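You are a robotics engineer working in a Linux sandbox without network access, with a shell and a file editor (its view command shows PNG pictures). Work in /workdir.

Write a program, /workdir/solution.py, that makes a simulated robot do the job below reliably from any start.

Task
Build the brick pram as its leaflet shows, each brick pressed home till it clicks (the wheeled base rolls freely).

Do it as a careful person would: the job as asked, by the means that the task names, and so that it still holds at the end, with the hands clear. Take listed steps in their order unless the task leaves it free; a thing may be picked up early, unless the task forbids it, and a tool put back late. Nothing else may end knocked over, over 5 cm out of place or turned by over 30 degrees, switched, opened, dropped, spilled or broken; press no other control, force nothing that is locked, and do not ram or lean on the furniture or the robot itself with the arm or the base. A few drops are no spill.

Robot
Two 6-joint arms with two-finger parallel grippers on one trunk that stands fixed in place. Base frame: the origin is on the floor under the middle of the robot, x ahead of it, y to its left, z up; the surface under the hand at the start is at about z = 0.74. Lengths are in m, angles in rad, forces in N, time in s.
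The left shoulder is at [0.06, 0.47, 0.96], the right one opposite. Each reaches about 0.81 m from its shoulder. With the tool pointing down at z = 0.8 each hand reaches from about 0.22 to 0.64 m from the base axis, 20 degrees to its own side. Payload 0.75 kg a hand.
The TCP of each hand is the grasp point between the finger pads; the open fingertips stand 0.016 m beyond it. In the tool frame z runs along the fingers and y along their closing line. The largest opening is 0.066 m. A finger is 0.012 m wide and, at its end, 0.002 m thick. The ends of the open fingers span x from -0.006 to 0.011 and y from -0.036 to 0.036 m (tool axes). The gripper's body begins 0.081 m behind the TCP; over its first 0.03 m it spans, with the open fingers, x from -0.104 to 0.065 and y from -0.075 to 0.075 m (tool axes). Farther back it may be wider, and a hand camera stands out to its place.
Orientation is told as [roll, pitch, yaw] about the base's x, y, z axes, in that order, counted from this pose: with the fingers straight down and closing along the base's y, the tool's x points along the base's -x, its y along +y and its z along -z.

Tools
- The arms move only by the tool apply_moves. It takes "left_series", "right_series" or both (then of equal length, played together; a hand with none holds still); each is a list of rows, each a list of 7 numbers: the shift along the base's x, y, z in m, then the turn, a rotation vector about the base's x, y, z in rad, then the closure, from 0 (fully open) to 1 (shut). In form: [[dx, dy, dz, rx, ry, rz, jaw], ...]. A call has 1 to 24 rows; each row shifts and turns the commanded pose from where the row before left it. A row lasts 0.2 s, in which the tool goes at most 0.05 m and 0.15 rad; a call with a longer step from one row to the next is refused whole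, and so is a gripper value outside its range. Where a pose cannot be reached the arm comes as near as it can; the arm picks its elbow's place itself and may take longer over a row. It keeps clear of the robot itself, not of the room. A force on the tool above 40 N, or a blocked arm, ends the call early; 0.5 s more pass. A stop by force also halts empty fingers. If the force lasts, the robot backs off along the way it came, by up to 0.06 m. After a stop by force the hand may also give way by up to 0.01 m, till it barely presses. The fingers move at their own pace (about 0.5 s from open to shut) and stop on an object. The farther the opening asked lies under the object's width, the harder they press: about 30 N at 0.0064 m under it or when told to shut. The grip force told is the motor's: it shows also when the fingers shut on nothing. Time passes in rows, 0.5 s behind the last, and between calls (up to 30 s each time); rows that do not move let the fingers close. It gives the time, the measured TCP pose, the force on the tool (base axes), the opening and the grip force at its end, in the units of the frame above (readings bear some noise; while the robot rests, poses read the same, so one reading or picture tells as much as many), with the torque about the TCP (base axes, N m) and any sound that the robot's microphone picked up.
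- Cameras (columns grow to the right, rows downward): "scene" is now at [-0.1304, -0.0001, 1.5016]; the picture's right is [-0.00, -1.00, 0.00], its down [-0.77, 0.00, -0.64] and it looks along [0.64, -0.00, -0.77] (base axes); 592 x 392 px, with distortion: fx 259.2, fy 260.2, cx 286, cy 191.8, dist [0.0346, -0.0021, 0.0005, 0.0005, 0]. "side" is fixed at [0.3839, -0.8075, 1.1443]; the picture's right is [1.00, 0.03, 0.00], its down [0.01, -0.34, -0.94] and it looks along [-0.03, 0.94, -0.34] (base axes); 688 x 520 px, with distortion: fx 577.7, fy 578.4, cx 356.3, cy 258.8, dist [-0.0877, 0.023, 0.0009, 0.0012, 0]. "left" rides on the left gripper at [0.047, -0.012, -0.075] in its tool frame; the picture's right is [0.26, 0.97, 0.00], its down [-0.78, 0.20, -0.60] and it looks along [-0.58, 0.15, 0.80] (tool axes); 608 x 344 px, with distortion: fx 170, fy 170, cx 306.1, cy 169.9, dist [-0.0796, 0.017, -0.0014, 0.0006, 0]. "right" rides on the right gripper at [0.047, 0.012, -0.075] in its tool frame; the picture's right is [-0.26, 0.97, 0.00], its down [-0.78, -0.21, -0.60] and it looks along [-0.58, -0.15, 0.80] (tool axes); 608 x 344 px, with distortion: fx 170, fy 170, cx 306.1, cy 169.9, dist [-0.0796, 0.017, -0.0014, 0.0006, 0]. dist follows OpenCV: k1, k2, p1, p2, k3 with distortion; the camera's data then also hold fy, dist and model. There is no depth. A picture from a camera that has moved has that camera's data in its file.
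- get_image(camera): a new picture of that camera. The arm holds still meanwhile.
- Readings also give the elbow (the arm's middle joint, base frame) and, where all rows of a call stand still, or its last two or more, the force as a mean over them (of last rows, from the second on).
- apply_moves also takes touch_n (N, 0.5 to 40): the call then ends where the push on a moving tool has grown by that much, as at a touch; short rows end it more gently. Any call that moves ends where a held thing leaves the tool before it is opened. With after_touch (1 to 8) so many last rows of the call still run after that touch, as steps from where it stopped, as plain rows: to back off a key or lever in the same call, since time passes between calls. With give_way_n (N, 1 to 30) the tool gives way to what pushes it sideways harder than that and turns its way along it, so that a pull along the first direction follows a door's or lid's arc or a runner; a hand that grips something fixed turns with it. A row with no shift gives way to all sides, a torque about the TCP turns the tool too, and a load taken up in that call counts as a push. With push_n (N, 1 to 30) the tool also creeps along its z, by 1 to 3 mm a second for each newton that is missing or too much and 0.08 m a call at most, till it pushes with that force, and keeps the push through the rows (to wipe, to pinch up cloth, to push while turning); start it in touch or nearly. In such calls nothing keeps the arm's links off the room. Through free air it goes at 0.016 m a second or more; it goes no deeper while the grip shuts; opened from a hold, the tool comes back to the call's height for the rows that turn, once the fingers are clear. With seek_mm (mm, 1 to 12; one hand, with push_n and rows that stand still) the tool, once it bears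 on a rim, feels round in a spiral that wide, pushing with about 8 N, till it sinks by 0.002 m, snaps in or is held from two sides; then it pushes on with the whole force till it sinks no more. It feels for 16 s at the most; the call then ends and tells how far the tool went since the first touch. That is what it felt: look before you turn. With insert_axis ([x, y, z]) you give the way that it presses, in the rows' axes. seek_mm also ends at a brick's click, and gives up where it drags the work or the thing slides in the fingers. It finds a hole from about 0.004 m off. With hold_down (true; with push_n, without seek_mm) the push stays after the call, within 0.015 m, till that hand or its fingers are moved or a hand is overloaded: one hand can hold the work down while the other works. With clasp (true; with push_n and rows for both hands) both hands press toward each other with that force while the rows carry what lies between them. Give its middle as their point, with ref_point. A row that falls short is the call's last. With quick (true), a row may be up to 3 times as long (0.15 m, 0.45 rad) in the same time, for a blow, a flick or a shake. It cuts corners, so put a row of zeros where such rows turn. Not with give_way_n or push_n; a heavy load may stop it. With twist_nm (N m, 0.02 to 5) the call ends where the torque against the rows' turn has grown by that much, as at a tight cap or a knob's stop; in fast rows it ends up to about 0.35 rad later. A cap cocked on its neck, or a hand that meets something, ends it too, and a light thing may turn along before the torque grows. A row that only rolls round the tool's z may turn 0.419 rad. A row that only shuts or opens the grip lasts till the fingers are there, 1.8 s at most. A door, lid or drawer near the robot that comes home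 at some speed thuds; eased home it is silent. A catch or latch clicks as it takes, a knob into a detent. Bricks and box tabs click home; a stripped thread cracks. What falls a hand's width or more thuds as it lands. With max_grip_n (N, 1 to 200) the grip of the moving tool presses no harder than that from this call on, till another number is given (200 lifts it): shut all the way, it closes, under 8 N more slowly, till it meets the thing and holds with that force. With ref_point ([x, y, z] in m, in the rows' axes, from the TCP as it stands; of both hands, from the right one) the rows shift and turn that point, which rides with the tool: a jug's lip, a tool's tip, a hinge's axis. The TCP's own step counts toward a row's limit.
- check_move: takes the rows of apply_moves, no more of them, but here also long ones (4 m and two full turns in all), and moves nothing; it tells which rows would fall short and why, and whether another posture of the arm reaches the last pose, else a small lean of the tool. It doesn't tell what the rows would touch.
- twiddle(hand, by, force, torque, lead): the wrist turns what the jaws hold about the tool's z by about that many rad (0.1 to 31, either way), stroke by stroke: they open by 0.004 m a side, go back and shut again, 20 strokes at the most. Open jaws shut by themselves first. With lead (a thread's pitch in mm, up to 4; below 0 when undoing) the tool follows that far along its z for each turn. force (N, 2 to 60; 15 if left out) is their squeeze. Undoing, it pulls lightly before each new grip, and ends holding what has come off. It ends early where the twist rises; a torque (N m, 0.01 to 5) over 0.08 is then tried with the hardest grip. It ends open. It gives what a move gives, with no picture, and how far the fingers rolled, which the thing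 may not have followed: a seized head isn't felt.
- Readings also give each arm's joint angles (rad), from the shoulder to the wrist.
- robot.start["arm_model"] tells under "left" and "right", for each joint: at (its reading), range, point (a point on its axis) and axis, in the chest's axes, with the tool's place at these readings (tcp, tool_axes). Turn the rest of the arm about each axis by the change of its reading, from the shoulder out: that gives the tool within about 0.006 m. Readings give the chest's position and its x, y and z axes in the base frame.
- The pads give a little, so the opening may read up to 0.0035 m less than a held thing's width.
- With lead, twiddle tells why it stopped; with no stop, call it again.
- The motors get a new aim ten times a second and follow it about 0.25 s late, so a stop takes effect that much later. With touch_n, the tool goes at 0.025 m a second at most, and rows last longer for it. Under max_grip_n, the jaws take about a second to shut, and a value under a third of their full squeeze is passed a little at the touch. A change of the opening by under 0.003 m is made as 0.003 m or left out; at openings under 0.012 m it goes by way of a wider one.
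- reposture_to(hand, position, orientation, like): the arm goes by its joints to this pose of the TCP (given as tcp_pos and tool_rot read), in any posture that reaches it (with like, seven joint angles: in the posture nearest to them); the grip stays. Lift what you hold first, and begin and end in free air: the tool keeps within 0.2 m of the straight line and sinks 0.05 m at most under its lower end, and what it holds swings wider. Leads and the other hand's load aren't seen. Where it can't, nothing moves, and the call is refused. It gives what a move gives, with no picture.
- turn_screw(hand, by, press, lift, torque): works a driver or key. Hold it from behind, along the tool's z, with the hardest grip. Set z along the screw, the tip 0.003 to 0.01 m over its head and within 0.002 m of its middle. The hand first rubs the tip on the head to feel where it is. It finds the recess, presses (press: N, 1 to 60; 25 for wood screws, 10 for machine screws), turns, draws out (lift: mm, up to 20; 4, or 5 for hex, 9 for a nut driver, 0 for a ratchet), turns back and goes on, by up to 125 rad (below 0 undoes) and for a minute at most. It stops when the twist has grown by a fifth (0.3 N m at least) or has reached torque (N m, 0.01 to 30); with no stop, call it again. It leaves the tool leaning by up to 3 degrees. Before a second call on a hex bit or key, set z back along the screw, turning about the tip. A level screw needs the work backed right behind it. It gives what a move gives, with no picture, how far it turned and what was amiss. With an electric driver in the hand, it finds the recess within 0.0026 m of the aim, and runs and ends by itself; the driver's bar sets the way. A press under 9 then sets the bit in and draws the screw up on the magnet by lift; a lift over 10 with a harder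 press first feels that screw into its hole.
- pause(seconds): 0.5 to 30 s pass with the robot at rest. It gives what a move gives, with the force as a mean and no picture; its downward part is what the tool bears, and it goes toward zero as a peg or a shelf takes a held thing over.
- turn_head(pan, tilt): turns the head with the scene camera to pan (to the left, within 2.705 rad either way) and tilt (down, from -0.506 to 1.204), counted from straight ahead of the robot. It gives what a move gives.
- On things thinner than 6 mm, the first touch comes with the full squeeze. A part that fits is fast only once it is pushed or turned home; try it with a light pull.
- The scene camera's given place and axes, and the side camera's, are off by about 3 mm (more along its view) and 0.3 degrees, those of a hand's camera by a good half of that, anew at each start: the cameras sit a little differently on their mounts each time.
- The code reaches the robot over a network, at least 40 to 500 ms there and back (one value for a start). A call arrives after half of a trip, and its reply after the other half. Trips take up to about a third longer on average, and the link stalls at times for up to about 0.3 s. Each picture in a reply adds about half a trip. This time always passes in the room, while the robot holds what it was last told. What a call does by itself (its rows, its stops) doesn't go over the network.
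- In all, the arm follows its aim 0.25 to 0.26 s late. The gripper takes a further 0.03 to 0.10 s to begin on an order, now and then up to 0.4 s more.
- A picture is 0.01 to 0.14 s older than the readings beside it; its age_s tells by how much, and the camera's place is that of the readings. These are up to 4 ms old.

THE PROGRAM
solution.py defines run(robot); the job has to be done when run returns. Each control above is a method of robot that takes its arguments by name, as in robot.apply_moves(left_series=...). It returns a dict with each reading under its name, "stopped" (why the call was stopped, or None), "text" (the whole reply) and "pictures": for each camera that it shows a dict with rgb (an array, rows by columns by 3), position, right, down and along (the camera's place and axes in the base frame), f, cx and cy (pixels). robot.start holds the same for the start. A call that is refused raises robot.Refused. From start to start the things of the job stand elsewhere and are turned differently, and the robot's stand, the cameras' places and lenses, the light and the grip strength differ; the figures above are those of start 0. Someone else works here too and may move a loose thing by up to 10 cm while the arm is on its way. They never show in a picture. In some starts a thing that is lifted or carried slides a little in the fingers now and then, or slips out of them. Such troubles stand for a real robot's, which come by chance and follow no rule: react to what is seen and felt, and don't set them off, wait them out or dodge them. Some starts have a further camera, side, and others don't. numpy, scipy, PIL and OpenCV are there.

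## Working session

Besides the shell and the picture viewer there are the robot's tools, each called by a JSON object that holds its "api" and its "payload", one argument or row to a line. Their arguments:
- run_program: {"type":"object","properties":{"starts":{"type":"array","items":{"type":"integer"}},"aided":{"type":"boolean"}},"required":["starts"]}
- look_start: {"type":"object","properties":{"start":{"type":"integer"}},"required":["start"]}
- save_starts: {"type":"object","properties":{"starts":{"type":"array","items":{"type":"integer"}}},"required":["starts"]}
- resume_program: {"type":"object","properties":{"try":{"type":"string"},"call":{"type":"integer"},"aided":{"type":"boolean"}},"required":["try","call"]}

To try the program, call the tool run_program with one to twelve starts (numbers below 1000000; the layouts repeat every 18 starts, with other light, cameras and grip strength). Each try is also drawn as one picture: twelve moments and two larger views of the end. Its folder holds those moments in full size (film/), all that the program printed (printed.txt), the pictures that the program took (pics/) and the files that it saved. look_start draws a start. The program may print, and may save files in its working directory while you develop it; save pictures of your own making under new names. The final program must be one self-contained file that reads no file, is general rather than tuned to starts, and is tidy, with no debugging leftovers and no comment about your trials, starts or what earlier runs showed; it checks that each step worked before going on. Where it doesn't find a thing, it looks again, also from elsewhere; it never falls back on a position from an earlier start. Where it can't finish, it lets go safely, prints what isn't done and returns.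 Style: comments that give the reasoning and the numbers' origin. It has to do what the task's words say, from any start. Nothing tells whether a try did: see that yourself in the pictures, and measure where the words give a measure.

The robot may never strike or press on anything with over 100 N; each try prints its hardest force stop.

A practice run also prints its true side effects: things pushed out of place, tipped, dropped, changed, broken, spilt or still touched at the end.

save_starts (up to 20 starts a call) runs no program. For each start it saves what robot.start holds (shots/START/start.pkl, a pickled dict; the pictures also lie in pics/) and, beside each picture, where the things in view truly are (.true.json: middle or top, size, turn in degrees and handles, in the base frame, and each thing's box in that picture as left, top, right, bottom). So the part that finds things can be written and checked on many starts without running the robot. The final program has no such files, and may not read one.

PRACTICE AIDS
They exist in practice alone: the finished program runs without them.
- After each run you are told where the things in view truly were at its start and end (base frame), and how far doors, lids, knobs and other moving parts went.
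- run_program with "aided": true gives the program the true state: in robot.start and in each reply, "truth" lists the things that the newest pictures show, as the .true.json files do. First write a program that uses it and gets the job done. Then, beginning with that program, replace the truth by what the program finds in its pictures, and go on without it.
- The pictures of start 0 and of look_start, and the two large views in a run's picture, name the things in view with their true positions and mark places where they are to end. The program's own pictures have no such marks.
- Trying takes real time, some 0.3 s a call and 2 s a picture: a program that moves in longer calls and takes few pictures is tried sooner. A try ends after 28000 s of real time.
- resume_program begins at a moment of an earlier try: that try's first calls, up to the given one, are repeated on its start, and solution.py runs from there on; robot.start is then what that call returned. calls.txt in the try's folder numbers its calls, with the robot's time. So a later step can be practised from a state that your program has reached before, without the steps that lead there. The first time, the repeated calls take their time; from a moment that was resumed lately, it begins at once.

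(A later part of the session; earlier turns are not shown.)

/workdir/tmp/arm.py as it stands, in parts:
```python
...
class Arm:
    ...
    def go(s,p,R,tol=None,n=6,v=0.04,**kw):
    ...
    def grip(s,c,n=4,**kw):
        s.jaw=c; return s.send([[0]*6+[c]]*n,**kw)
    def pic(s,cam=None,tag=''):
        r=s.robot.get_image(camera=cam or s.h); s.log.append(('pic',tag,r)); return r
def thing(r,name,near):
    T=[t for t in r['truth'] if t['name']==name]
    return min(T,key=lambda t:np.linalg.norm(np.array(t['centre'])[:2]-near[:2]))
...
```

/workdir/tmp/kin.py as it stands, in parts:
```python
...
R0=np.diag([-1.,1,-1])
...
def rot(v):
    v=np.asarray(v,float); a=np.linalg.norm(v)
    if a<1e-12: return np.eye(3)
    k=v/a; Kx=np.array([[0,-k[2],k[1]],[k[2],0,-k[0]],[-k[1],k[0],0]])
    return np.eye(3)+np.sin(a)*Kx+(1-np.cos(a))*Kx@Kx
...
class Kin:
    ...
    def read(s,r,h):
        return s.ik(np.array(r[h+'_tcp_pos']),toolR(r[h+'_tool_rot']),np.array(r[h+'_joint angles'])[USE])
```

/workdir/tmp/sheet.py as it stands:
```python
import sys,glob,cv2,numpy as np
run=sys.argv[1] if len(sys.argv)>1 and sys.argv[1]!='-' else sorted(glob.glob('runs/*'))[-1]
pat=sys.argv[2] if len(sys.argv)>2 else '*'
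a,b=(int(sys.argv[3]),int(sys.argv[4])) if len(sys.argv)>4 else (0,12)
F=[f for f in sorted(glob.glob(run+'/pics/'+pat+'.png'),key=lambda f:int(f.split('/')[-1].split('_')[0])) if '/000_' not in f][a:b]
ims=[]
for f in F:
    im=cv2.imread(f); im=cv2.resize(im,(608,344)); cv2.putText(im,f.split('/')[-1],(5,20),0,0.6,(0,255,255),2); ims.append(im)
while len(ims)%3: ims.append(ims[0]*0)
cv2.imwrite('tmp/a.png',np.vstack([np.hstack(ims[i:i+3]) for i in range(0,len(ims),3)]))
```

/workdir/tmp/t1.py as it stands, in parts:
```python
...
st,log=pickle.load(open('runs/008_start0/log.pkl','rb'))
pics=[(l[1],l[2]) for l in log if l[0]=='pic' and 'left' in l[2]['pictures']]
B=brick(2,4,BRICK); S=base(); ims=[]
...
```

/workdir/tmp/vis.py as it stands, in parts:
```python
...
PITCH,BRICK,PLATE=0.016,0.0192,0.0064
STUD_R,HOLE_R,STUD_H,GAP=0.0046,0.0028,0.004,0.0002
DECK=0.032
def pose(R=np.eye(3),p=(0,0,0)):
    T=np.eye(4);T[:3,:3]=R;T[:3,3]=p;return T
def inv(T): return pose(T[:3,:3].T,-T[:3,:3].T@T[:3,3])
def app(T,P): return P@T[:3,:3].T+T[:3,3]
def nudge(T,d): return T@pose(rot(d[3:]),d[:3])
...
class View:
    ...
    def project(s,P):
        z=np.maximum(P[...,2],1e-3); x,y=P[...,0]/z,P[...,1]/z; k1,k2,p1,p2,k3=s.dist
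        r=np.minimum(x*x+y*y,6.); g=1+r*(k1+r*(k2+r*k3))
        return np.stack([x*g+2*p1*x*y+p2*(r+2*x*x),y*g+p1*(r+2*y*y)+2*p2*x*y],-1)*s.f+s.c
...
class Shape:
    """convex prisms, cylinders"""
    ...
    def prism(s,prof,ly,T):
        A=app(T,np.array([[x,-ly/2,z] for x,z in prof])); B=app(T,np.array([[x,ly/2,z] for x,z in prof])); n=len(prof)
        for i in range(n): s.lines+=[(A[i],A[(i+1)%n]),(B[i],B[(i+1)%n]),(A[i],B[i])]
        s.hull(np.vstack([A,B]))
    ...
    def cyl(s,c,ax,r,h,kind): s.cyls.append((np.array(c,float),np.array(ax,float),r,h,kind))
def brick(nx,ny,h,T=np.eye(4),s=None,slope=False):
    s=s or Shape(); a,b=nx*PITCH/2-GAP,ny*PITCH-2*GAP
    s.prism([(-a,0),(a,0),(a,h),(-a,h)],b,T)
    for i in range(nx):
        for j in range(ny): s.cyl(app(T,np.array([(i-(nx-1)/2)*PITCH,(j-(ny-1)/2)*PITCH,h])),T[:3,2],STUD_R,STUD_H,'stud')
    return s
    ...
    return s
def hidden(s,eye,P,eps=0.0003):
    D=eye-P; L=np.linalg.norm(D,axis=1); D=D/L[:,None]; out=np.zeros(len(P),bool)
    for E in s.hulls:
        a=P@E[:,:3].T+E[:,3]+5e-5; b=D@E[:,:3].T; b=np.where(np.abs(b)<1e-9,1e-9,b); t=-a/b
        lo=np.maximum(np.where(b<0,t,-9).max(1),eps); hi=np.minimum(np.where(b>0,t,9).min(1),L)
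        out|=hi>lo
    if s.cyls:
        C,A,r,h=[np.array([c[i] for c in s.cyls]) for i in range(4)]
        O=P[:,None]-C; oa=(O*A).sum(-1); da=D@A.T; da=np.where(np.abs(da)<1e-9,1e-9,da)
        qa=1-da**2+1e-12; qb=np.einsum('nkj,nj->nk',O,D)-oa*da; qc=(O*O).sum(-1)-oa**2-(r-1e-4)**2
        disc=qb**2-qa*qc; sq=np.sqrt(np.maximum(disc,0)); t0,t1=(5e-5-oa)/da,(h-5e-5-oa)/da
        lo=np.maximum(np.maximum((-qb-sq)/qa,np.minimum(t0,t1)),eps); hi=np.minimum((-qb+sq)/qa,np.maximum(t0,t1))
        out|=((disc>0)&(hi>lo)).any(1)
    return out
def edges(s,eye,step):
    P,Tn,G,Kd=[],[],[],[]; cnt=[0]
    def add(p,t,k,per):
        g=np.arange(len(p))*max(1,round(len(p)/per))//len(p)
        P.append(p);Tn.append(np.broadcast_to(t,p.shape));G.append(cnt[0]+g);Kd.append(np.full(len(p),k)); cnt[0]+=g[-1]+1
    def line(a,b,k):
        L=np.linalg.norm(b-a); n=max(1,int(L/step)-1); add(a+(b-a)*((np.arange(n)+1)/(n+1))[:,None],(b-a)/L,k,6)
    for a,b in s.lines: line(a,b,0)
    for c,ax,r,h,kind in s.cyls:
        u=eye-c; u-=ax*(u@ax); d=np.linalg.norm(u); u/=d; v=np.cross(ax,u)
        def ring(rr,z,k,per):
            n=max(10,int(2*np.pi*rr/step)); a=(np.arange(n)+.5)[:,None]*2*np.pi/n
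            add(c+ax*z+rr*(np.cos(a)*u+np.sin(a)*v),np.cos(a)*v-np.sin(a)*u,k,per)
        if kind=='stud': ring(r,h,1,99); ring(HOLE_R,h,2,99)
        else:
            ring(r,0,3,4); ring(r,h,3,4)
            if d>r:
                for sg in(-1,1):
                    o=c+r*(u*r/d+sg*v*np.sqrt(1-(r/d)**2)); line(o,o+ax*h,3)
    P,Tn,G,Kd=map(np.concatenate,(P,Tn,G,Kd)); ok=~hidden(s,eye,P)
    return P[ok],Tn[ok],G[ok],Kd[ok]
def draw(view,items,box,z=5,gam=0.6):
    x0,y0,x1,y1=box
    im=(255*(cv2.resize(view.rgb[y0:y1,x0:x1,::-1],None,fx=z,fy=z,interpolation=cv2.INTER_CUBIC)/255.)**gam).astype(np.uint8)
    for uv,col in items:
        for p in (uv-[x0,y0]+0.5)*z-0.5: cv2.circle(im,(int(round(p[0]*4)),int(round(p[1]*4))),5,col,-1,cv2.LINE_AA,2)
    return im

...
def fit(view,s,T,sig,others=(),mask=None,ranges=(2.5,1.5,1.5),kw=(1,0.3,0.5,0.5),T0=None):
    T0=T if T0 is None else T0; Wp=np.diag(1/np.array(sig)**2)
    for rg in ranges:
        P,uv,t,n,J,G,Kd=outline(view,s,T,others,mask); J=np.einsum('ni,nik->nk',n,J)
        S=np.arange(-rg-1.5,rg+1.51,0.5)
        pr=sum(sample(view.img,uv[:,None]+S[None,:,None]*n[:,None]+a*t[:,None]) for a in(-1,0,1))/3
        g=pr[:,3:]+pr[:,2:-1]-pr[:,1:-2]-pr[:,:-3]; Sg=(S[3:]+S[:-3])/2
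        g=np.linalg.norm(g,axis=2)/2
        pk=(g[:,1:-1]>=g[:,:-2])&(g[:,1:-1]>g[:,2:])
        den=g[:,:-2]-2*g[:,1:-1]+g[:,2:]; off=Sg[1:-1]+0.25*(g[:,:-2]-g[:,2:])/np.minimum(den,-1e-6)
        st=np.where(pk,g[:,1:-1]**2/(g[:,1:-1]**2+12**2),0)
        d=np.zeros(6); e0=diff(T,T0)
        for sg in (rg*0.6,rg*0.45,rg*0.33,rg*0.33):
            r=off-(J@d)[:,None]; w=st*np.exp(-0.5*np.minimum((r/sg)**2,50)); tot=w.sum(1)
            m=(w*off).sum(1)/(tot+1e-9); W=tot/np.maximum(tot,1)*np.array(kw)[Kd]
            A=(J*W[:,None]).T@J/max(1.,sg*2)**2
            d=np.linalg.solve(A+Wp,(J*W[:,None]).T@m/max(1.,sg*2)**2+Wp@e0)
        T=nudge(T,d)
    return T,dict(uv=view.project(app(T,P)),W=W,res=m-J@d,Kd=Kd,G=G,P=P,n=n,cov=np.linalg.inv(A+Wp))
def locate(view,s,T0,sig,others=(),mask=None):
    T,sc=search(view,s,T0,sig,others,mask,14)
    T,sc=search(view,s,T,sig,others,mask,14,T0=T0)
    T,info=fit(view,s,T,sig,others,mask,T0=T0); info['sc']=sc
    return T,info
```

View /workdir/tmp/a.png

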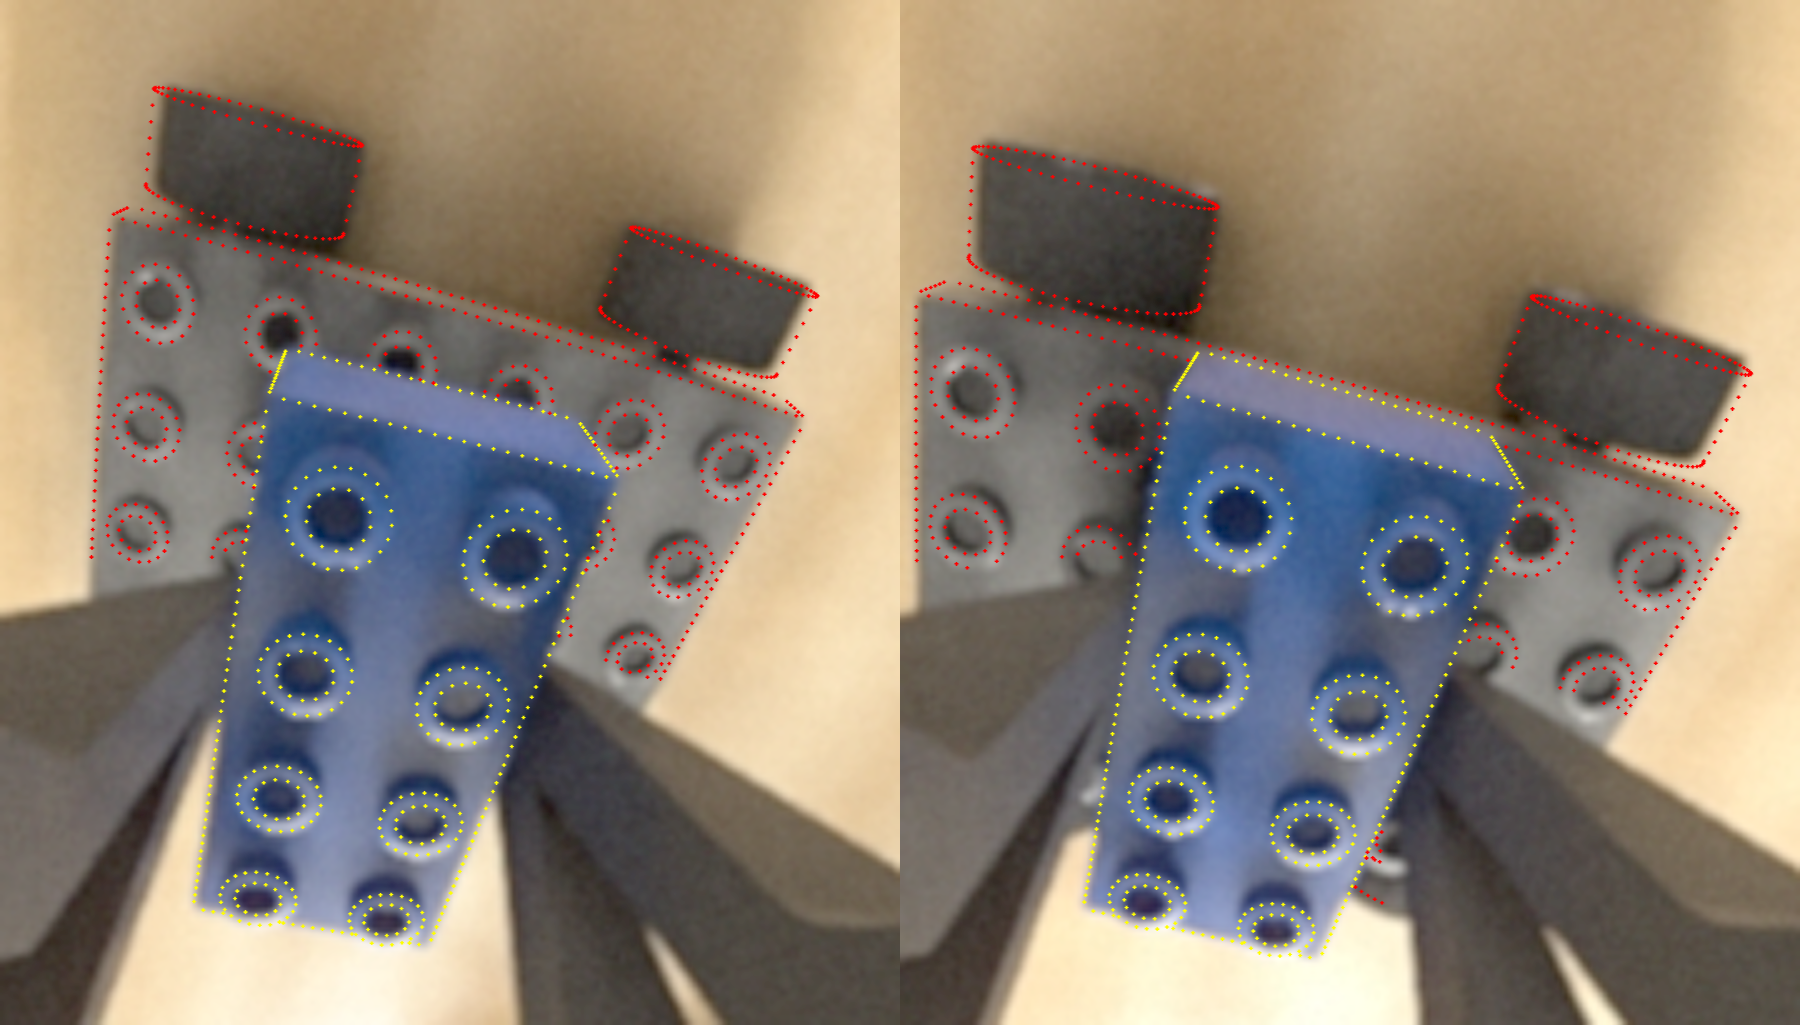

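```bash
cd /workdir; cat > solution.py <<'E'
import sys; sys.path.insert(0,'/workdir/tmp')
from arm import *
def run(robot):
    log=[]; a=Arm(robot,'left',log); b=Arm(robot,'right',log); st=robot.start
    def look(a,c,yaw,pitch,d,tag):
        R=rot([0,0,np.radians(yaw)])@rot([0,-np.radians(pitch),0])@R0
        p=np.array(c)-R[:,2]*d
        a.go(p,R); a.pic(tag=tag)
    try:
        b.go([0.3,-0.3,1.0],R0)
        t=thing(st,'dark grey wheeled base',np.array([.4,.0])); c=np.array(t['centre'])+[0,0,0.014]
        a.go([0.36,0.05,0.9],R0)
        for yaw,pitch,d in((0,0,0.05),(0,20,0.05),(-45,25,0.05),(-45,0,0.045),(-90,25,0.05),(-90,0,0.07),(-90,0,0.035),(-60,35,0.05)):
            look(a,c,yaw,pitch,d,'base')
        a.go([0.35,0.2,0.9],R0)
        for name,near in(('pink two-by-two building plate',[.4,.3]),('white two-by-two brick',[.4,.3]),('yellow round brick',[.3,.4]),('black one-by-four building plate',[.3,.3]),('yellow one-by-four brick',[.3,.2]),('white two-by-four brick',[.3,.2])):
            c=np.array(thing(st,name,np.array(near))['centre']); c[2]=0.77
            for yaw,pitch,d in((0,0,0.04),(70,0,0.04)): look(a,c,yaw,pitch,d,name)
        a.go([0.42,0.3,0.9],R0)
        for j in (0,0.25,0.5,0.75,1): a.grip(j); a.pic(tag='fingers')
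        a.go([0.3,0.35,1.0],R0)
        b.go([0.35,-0.15,0.9],R0)
        c=np.array(thing(st,'red two-by-four sloped brick',np.array([.3,-.2]))['centre']); c[2]=0.77
        for yaw,pitch,d in((0,0,0.04),(50,20,0.04),(90,20,0.04),(130,0,0.04),(180,0,0.04)): look(b,c,yaw,pitch,d,'red two-by-four sloped brick')
        b.go([0.5,-0.25,0.88],R0)
        for j in (0,0.25,0.5,0.75,1): b.grip(j); b.pic(tag='fingers')
        b.go([0.3,-0.35,1.0],R0)
        b.pic('scene')
    finally:
        pickle.dump((st,log),open('log.pkl','wb'))
E
```

```text
(no output)
```

{"api": "run_program", "payload": {
  "starts": [0,7],
  "aided": true
}}

```text
start 0: the program ran to its end; ended at 114 s after 79 calls; force stops 0; side effects: none; picture: runs/011_start0/film.png
truly, at the start (base frame, m): dark grey wheeled base middle [0.416, 0.023, 0.767], turned 2.0 degrees; blue two-by-four brick middle [0.403, -0.299, 0.761], turned 98.0 degrees; white two-by-four brick middle [0.327, 0.243, 0.761], turned 92.0 degrees; blue two-by-four brick middle [0.391, 0.215, 0.761], turned 94.0 degrees; white two-by-two brick middle [0.389, 0.363, 0.761], turned 95.0 degrees; pink two-by-two building plate middle [0.394, 0.296, 0.754], turned 87.0 degrees; blue one-by-four brick middle [0.423, -0.217, 0.761], turned 138.0 degrees; blue one-by-four brick middle [0.279, -0.152, 0.761], turned 92.0 degrees; red two-by-four brick middle [0.406, -0.145, 0.761], turned 93.0 degrees; red two-by-four brick middle [0.326, 0.342, 0.761], turned 93.0 degrees; red two-by-four sloped brick middle [0.338, -0.15, 0.761], turned 3.0 degrees; yellow round brick middle [0.269, 0.369, 0.761], turned -90.0 degrees; yellow round brick middle [0.276, -0.222, 0.761], turned 115.0 degrees; yellow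 one-by-four brick middle [0.27, 0.192, 0.761], turned 92.0 degrees; black one-by-four building plate middle [0.269, 0.293, 0.754], turned -90.0 degrees; toy wheel middle [0.381, 0.063, 0.763], turned to 0.0 degrees (shut 0.0, open 360.0)
truly, at the end (base frame, m): dark grey wheeled base middle [0.413, 0.024, 0.767], turned 2.0 degrees; blue two-by-four brick middle [0.403, -0.299, 0.761], turned 98.0 degrees; white two-by-four brick middle [0.327, 0.243, 0.761], turned 92.0 degrees; blue two-by-four brick middle [0.391, 0.215, 0.761], turned 94.0 degrees; white two-by-two brick middle [0.389, 0.363, 0.761], turned 95.0 degrees; pink two-by-two building plate middle [0.394, 0.296, 0.754], turned 87.0 degrees; blue one-by-four brick middle [0.423, -0.217, 0.761], turned 138.0 degrees; blue one-by-four brick middle [0.279, -0.152, 0.761], turned 92.0 degrees; red two-by-four brick middle [0.406, -0.145, 0.761], turned 93.0 degrees; red two-by-four brick middle [0.326, 0.342, 0.761], turned 93.0 degrees; red two-by-four sloped brick middle [0.338, -0.15, 0.761], turned 3.0 degrees; yellow round brick middle [0.269, 0.369, 0.761], turned -90.0 degrees; yellow round brick middle [0.276, -0.222, 0.761], turned 115.0 degrees; yellow one-by-four brick middle [0.27, 0.192, 0.761], turned 92.0 degrees; black one-by-four building plate middle [0.269, 0.293, 0.754], turned -90.0 degrees; toy wheel middle [0.382, -0.018, 0.763], turned to -7.3 degrees (shut 0.0, open 360.0)
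truly, parts that move: toy wheel turns from 0 (shut) to 360 (open) degrees: 0 at the start, -11.2 to 0 on the way, -7.3 at the end
   !! ['right hand out of reach, approached as far as the arm can: row 6 (row 6: joint 6 at its end (1 is at the shoulder); short by 0.008 m and 0.122 rad)']

start 7: the program ran to its end; ended at 90 s after 79 calls; force stops 0; side effects: none; picture: runs/011_start7/film.png
truly, at the start (base frame, m): dark grey wheeled base middle [0.41, -0.08, 0.767], turned 0.0 degrees; blue two-by-four brick middle [0.44, -0.328, 0.761], turned -33.0 degrees; white two-by-four brick middle [0.327, 0.142, 0.761], turned 91.0 degrees; blue two-by-four brick middle [0.391, 0.112, 0.761], turned 93.0 degrees; white two-by-two brick middle [0.393, 0.26, 0.761], turned 94.0 degrees; pink two-by-two building plate middle [0.396, 0.193, 0.754], turned 86.0 degrees; blue one-by-four brick middle [0.28, -0.394, 0.761], turned -78.0 degrees; blue one-by-four brick middle [0.269, -0.252, 0.761], turned 91.0 degrees; red two-by-four brick middle [0.396, -0.248, 0.761], turned 91.0 degrees; red two-by-four brick middle [0.33, 0.241, 0.761], turned 91.0 degrees; red two-by-four sloped brick middle [0.328, -0.251, 0.761], turned 2.0 degrees; yellow round brick middle [0.273, 0.27, 0.761], turned -91.0 degrees; yellow round brick middle [0.266, -0.486, 0.748], turned 1.0 degrees; yellow one-by-four brick middle [0.269, 0.092, 0.761], turned 90.0 degrees; black one-by-four building plate middle [0.271, 0.194, 0.754], turned -92.0 degrees; toy wheel middle [0.377, -0.04, 0.763], turned to 0.0 degrees (shut 0.0, open 360.0)
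truly, at the end (base frame, m): dark grey wheeled base middle [0.41, -0.08, 0.767], turned 0.0 degrees; blue two-by-four brick middle [0.44, -0.328, 0.761], turned -33.0 degrees; white two-by-four brick middle [0.327, 0.142, 0.761], turned 91.0 degrees; blue two-by-four brick middle [0.391, 0.112, 0.761], turned 93.0 degrees; white two-by-two brick middle [0.393, 0.26, 0.761], turned 94.0 degrees; pink two-by-two building plate middle [0.396, 0.193, 0.754], turned 86.0 degrees; blue one-by-four brick middle [0.28, -0.394, 0.761], turned -78.0 degrees; blue one-by-four brick middle [0.269, -0.252, 0.761], turned 91.0 degrees; red two-by-four brick middle [0.396, -0.248, 0.761], turned 91.0 degrees; red two-by-four brick middle [0.33, 0.241, 0.761], turned 91.0 degrees; red two-by-four sloped brick middle [0.337, -0.155, 0.761], turned -1.0 degrees; yellow round brick middle [0.273, 0.27, 0.761], turned -91.0 degrees; yellow round brick middle [0.266, -0.486, 0.748], turned 1.0 degrees; yellow one-by-four brick middle [0.269, 0.092, 0.761], turned 90.0 degrees; black one-by-four building plate middle [0.271, 0.194, 0.754], turned -92.0 degrees; toy wheel middle [0.377, -0.12, 0.763], turned to 0.0 degrees (shut 0.0, open 360.0)
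truly, parts that move: toy wheel turns from 0 (shut) to 360 (open) degrees: 0 at the start, 0 to 0 on the way, 0 at the end
   !! ['right hand out of reach, approached as far as the arm can: row 5 (row 5: joint 6 at its end (1 is at the shoulder); short by 0.008 m and 0.122 rad)']
```

```bash
cd /workdir; ls runs; python3 tmp/sheet.py runs/011_start0 '*t' 0 15; cp tmp/a.png tmp/b.png;  python3 tmp/sheet.py runs/011_start0 '*t' 20 35
```

```text
002_start10
003_start0
004_start0
005_start0
006_start0
007_start0
007_start1
008_start0
009_start0
010_start0
011_start0
011_start7
```

View /workdir/tmp/b.png

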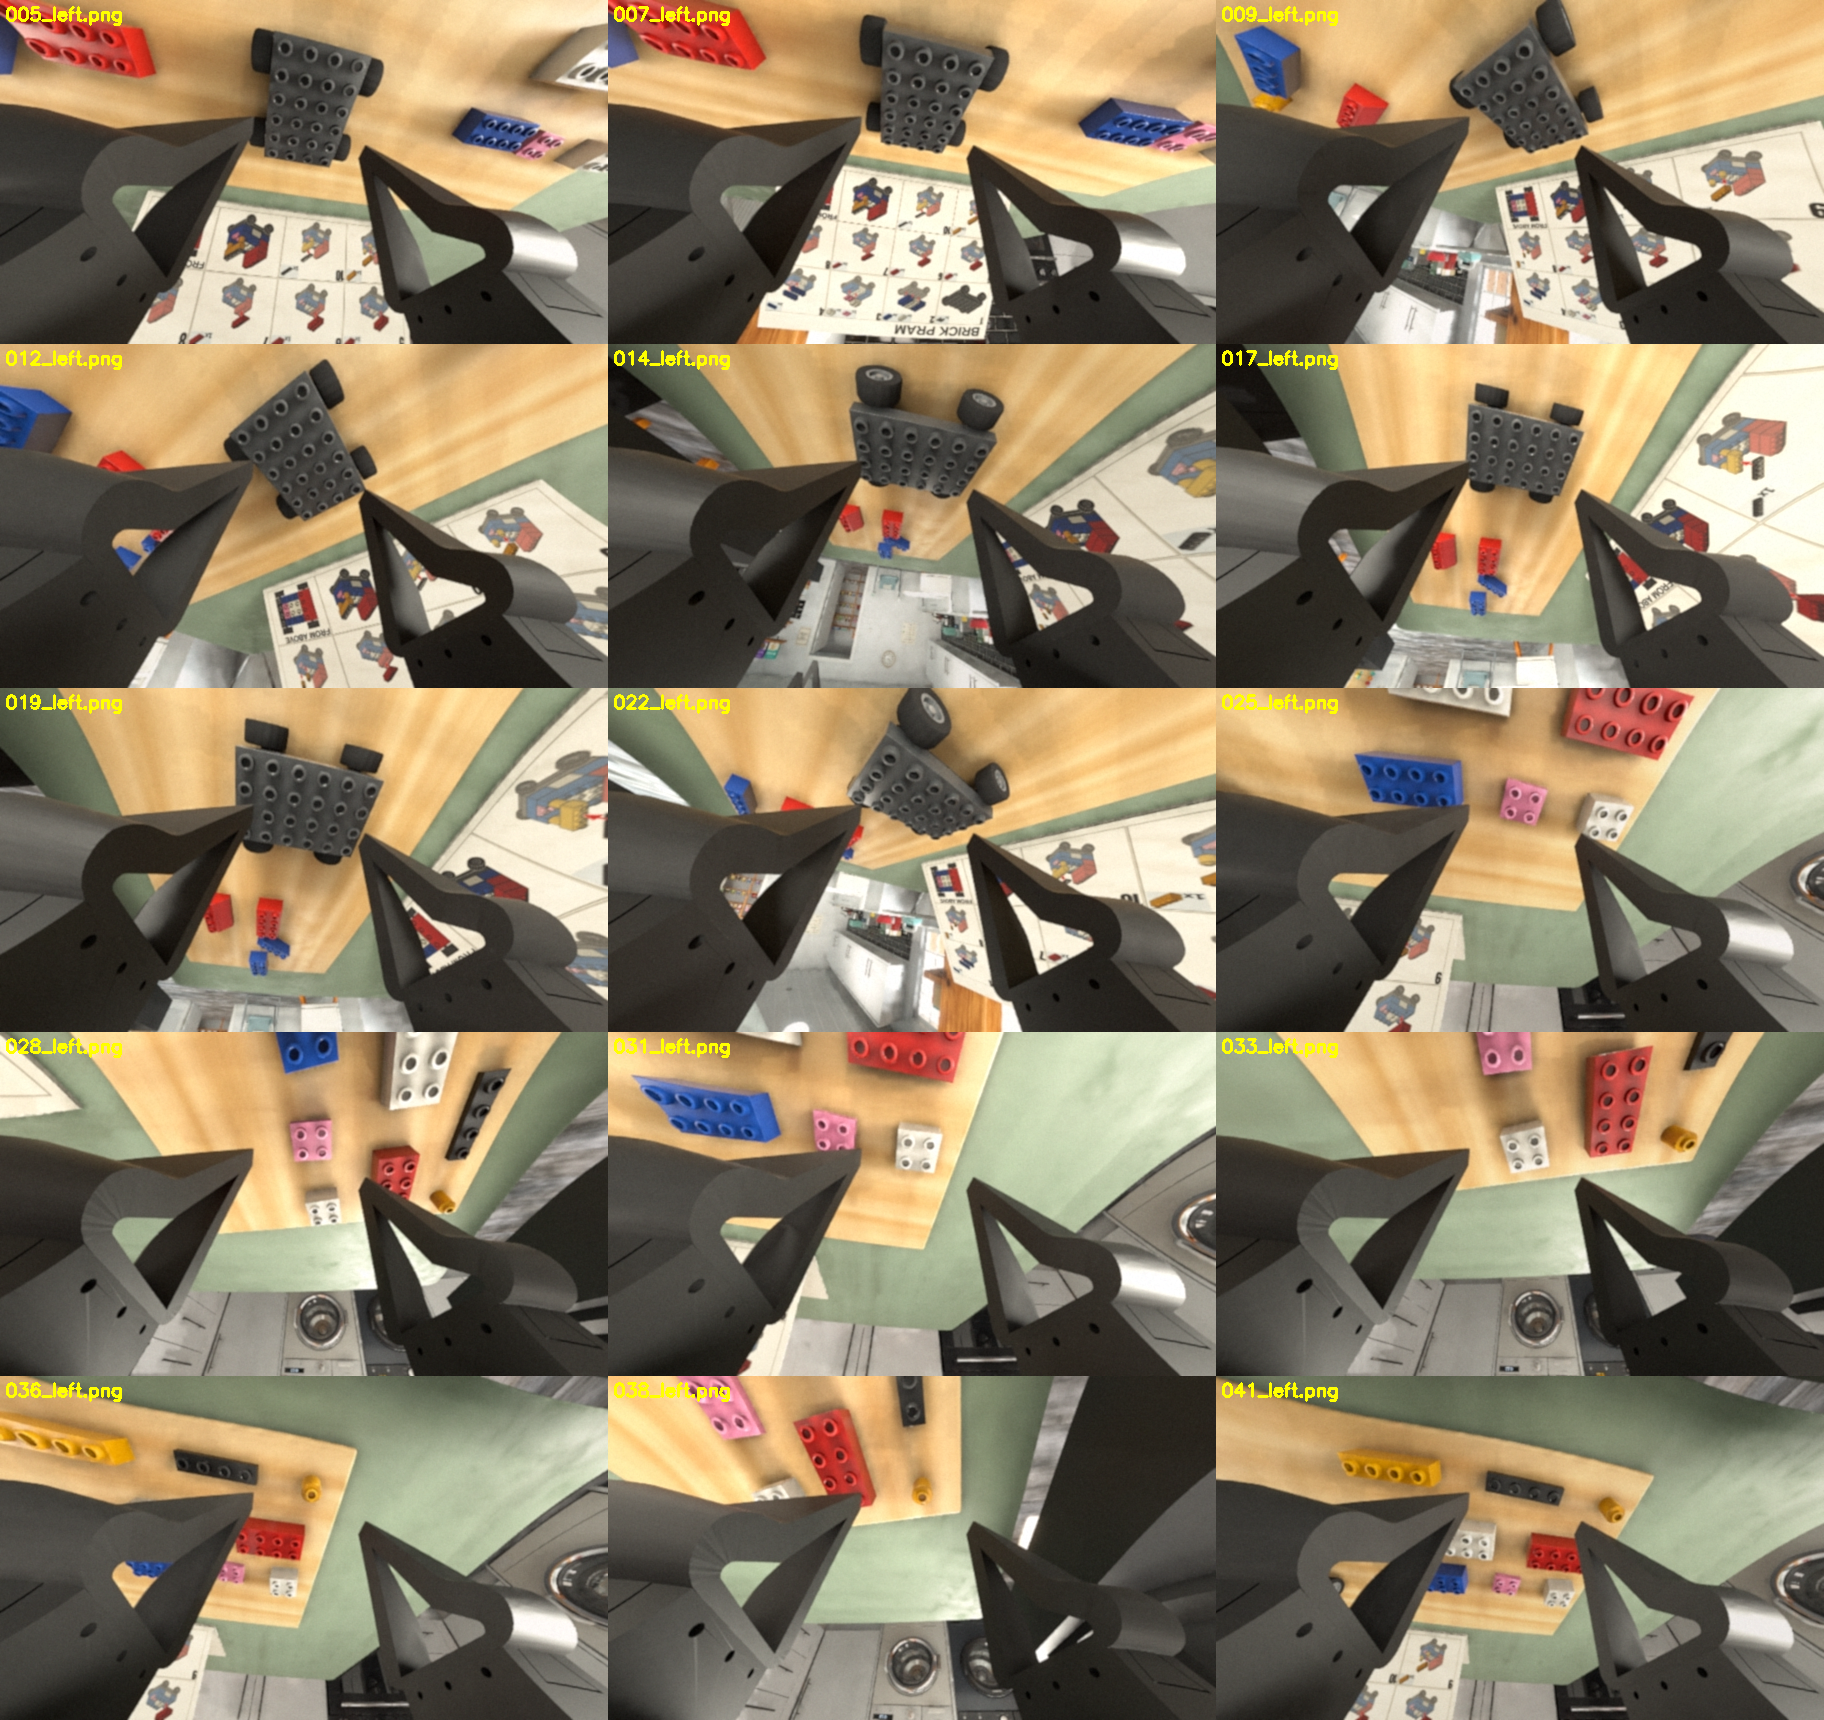

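View /workdir/tmp/a.png

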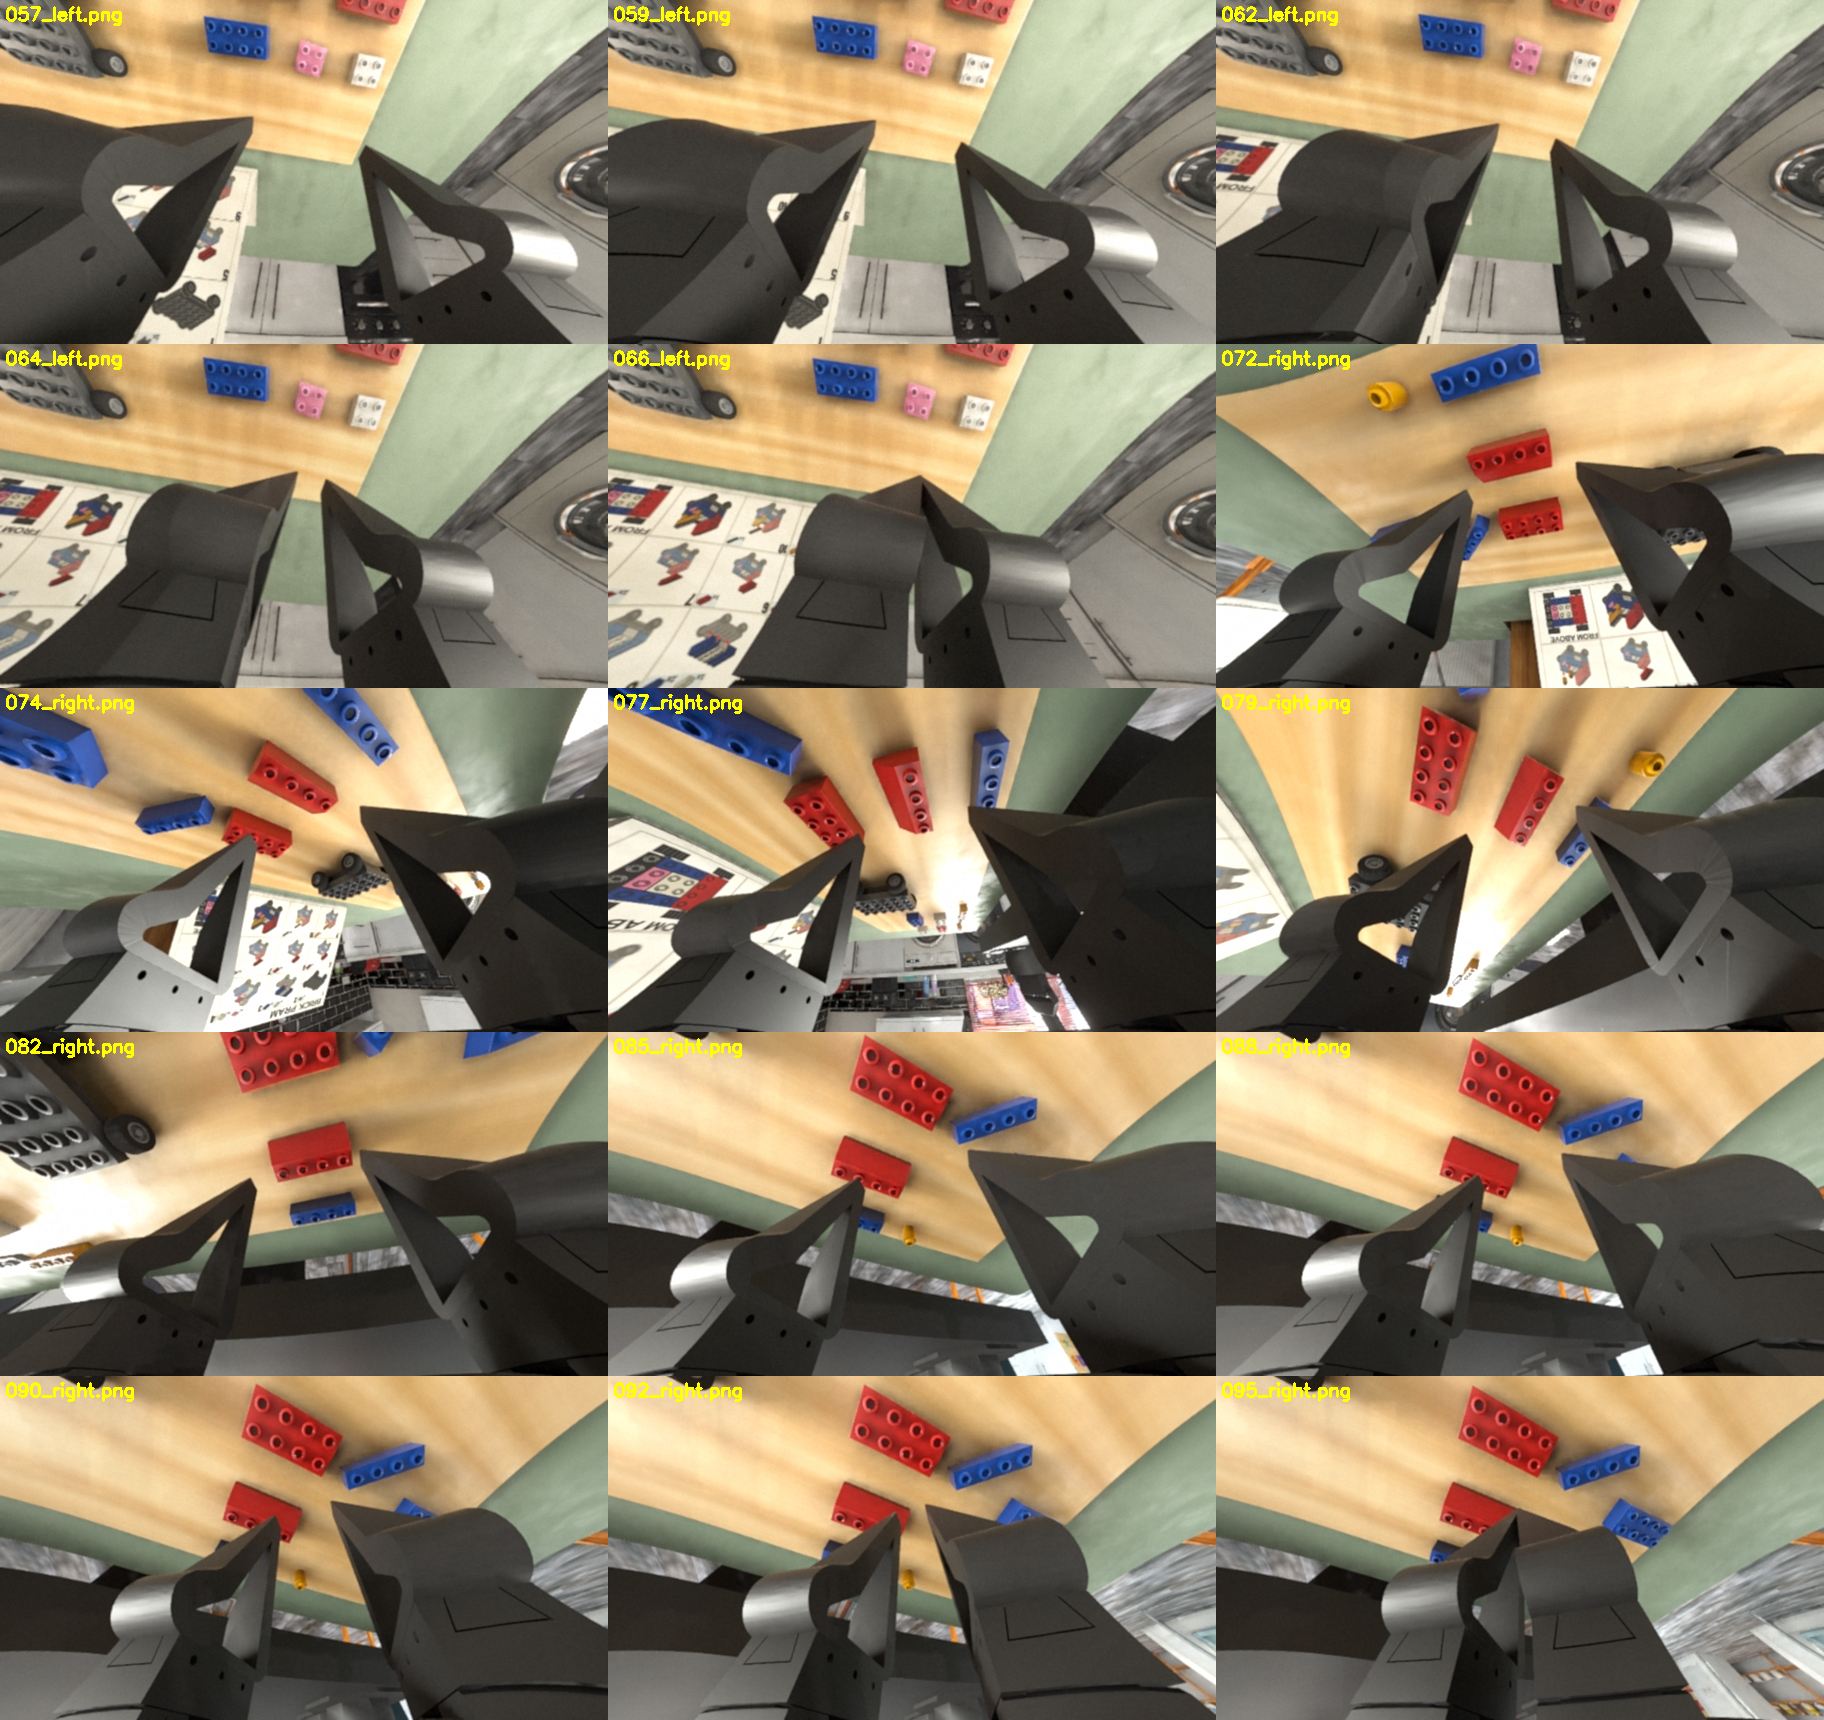

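```bash
cd /workdir; python3 - <<'E'
s=open('tmp/vis.py').read()
i=s.index('def brick('); j=s.index('def hidden(')
s=s[:i]+'''D=dict(gap=0.0002,brick=0.0192,plate=0.0064,sr=0.0046,hr=0.0028,sh=0.004,deck=0.0096,wx=0.033,wy=0.0335,ww=0.0115,wr=0.0135,wz=0.018,lip=0.004,sl=0.0,rr=0.0078,bx=0.,by=0.)
def brick(nx,ny,h,T=np.eye(4),s=None,kind='box',ex=0,ey=0):
    s=s or Shape(); a,b=nx*PITCH/2-D['gap']+ex,ny*PITCH-2*D['gap']+2*ey
    if kind=='round': s.cyl(T[:3,3],T[:3,2],D['rr'],h,'round')
    elif kind=='slope': s.prism([(-a,0),(a,0),(a,D['lip']),(D['sl'],h),(-a,h)],b,T)
    else: s.prism([(-a,0),(a,0),(a,h),(-a,h)],b,T)
    for i in range(1 if kind=='slope' else nx):
        for j in range(ny): s.cyl(app(T,np.array([(i-(nx-1)/2)*PITCH,(j-(ny-1)/2)*PITCH,h])),T[:3,2],D['sr'],D['sh'],'stud')
    return s
def base(s=None):
    s=brick(6,4,D['deck'],pose(p=(0,0,-D['deck'])),s,ex=D['bx'],ey=D['by'])
    for x in(-1,1):
        for y in(-1,1): s.cyl([x*D['wx'],y*D['wy'],-D['wz']],[0,y,0],D['wr'],D['ww'],'wheel')
    return s
def shape_of(name):
    if 'base' in name: return base()
    h=D['plate'] if 'plate' in name else D['brick']
    if 'round' in name: return brick(1,1,h,kind='round')
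    if 'slope' in name: return brick(2,4,h,kind='slope')
    return brick(*{'two-by-four':(2,4),'two-by-two':(2,2),'one-by-four':(1,4)}[name.split()[1]],h)
def true_pose(t):
    n=t['name']; y=t['yaw']-(0 if 'base' in n or 'slope' in n else 90)
    return pose(rot([0,0,np.radians(y)]),np.array(t['centre'])+[0,0,DECK-0.018 if 'base' in n else -0.0052 if 'plate' in n else -0.0116])
'''+s[j:]
s=s.replace("ring(HOLE_R,h,2,99)","ring(D['hr'],h,2,99)").replace("def edges(s,eye,step):","def edges(s,eye,step,raw=False):").replace("P,Tn,G,Kd=map(np.concatenate,(P,Tn,G,Kd)); ok=~hidden(s,eye,P)","P,Tn,G,Kd=map(np.concatenate,(P,Tn,G,Kd))\n    if raw: return P\n    ok=~hidden(s,eye,P)")
s=s.replace("D=eye-P; L=np.linalg.norm(D,axis=1); D=D/L[:,None]","D=eye-P; L=np.linalg.norm(D,axis=1); D=D/L[:,None]")
s=s.replace("return T,dict(uv=","return T,dict(J=J,m=m,Tl=nudge(T,-d),uv=")
open('tmp/vis.py','w').write(s)
E
cat > tmp/cal.py <<'E'
import sys,pickle,glob,time; sys.path.insert(0,'/workdir/tmp')
from vis import *
import vis
np.set_printoptions(precision=2,suppress=True,linewidth=200)
items=[]
for run in ('011_start0','011_start7'):
    st,log=pickle.load(open(f'runs/{run}/log.pkl','rb'))
    for l in log:
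        if l[0]!='pic' or l[1] in('','fingers'): continue
        h=list(l[2]['pictures'])[0]; v=View(l[2]['pictures'][h])
        mask=np.zeros((v.h,v.w),np.float32)
        cv2.fillPoly(mask,[np.array([[0,95],[130,118],[262,110],[258,140],[180,300],[140,344],[0,344]]),np.array([[355,138],[608,215],[608,344],[395,344],[355,170]])],1)
        if h=='right': mask=mask[:,::-1].copy()
        name='dark grey wheeled base' if l[1]=='base' else l[1]
        C=[inv(v.T)@true_pose(t) for t in l[2]['truth'] if t['name']==name]
        T=min(C,key=lambda T:np.linalg.norm(T[:3,3]))
        T1,info=locate(v,shape_of(name),T,[.005]*3+[.06]*3,mask=mask)
        items.append([v,name,T1,mask,T])
keys=list(D)
for it in range(6):
    H=np.eye(len(keys))/0.001**2; b=np.zeros(len(keys)); ims=[]
    for item in items:
        v,name,T,mask,T0=item; s=shape_of(name)
        T1,f=fit(v,s,T,[.005]*3+[.06]*3,mask=mask,ranges=(2.5,1.5) if it<3 else (1.5,1.5),T0=T0); item[2]=T1
        Tl=f['Tl']; eye=inv(Tl)[:3,3]; step=2.0*np.linalg.norm(eye)/v.f[0]
        P0=edges(s,eye,step,True); idx=np.argmin(((f['P'][:,None]-P0)**2).sum(-1),1); JD=[]
        for k in keys:
            D[k]+=1e-7; P1=edges(shape_of(name),eye,step,True); D[k]-=1e-7
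            JD.append(((v.project(app(Tl,P1[idx]))-v.project(app(Tl,P0[idx])))*f['n']).sum(1)/1e-7 if len(P1)==len(P0) else np.zeros(len(idx)))
        JD=np.array(JD).T; W=f['W'][:,None]; J=f['J']; A=f['cov']; X=(J*W).T@JD
        H+=(JD*W).T@JD-X.T@A@X; b+=(JD*W).T@f['res']
        c=f['uv'].mean(0).astype(int); x0=np.clip(c[0]-75,0,608-150); y0=np.clip(c[1]-75,0,344-150)
        ims.append(draw(v,[(f['uv'],(0,255,0))],(x0,y0,x0+150,y0+150),z=3))
    d=np.linalg.solve(H,b)
    for k,x in zip(keys,d): D[k]+=x*1.3
    print({k:round(float(D[k])*1e3,2) for k in keys})
print(np.sqrt(np.diag(np.linalg.inv(H)))*1e3)
sel=[0,2,4,7,8,11,12,14,17,18,21,23]
cv2.imwrite('tmp/a.png',np.vstack([np.hstack([ims[i] for i in sel[k*4:k*4+4]]) for k in range(3)]))
E
time python3 tmp/cal.py
```

```text
{'gap': 0.21, 'brick': 19.12, 'plate': 6.05, 'sr': 4.67, 'hr': 2.57, 'sh': 4.16, 'deck': 9.91, 'wx': 32.92, 'wy': 33.77, 'ww': 11.42, 'wr': 13.71, 'wz': 17.67, 'lip': 5.27, 'sl': 0.08, 'rr': 7.66, 'bx': -0.23, 'by': -0.02}
{'gap': 0.23, 'brick': 19.21, 'plate': 5.96, 'sr': 4.69, 'hr': 2.56, 'sh': 4.18, 'deck': 9.92, 'wx': 32.92, 'wy': 33.89, 'ww': 11.63, 'wr': 13.76, 'wz': 17.63, 'lip': 5.87, 'sl': 0.11, 'rr': 7.64, 'bx': -0.24, 'by': 0.0}
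{'gap': 0.24, 'brick': 19.24, 'plate': 5.97, 'sr': 4.69, 'hr': 2.56, 'sh': 4.18, 'deck': 9.88, 'wx': 32.93, 'wy': 33.93, 'ww': 11.95, 'wr': 13.74, 'wz': 17.74, 'lip': 6.08, 'sl': 0.13, 'rr': 7.63, 'bx': -0.24, 'by': 0.03}
{'gap': 0.25, 'brick': 19.24, 'plate': 6.02, 'sr': 4.69, 'hr': 2.56, 'sh': 4.17, 'deck': 9.86, 'wx': 32.93, 'wy': 33.92, 'ww': 12.12, 'wr': 13.71, 'wz': 17.81, 'lip': 6.17, 'sl': 0.13, 'rr': 7.62, 'bx': -0.23, 'by': 0.03}
{'gap': 0.26, 'brick': 19.24, 'plate': 6.04, 'sr': 4.69, 'hr': 2.56, 'sh': 4.14, 'deck': 9.91, 'wx': 32.93, 'wy': 33.91, 'ww': 12.17, 'wr': 13.68, 'wz': 17.86, 'lip': 6.19, 'sl': 0.14, 'rr': 7.62, 'bx': -0.23, 'by': 0.01}
{'gap': 0.26, 'brick': 19.25, 'plate': 6.03, 'sr': 4.69, 'hr': 2.56, 'sh': 4.13, 'deck': 9.96, 'wx': 32.93, 'wy': 33.9, 'ww': 12.19, 'wr': 13.67, 'wz': 17.88, 'lip': 6.18, 'sl': 0.13, 'rr': 7.62, 'bx': -0.24, 'by': -0.01}
[0.04 0.25 0.43 0.02 0.02 0.05 0.12 0.05 0.06 0.07 0.04 0.08 0.29 0.1  0.17 0.06 0.05]
real	0m20.773s
user	0m24.149s
sys	0m0.931s
```

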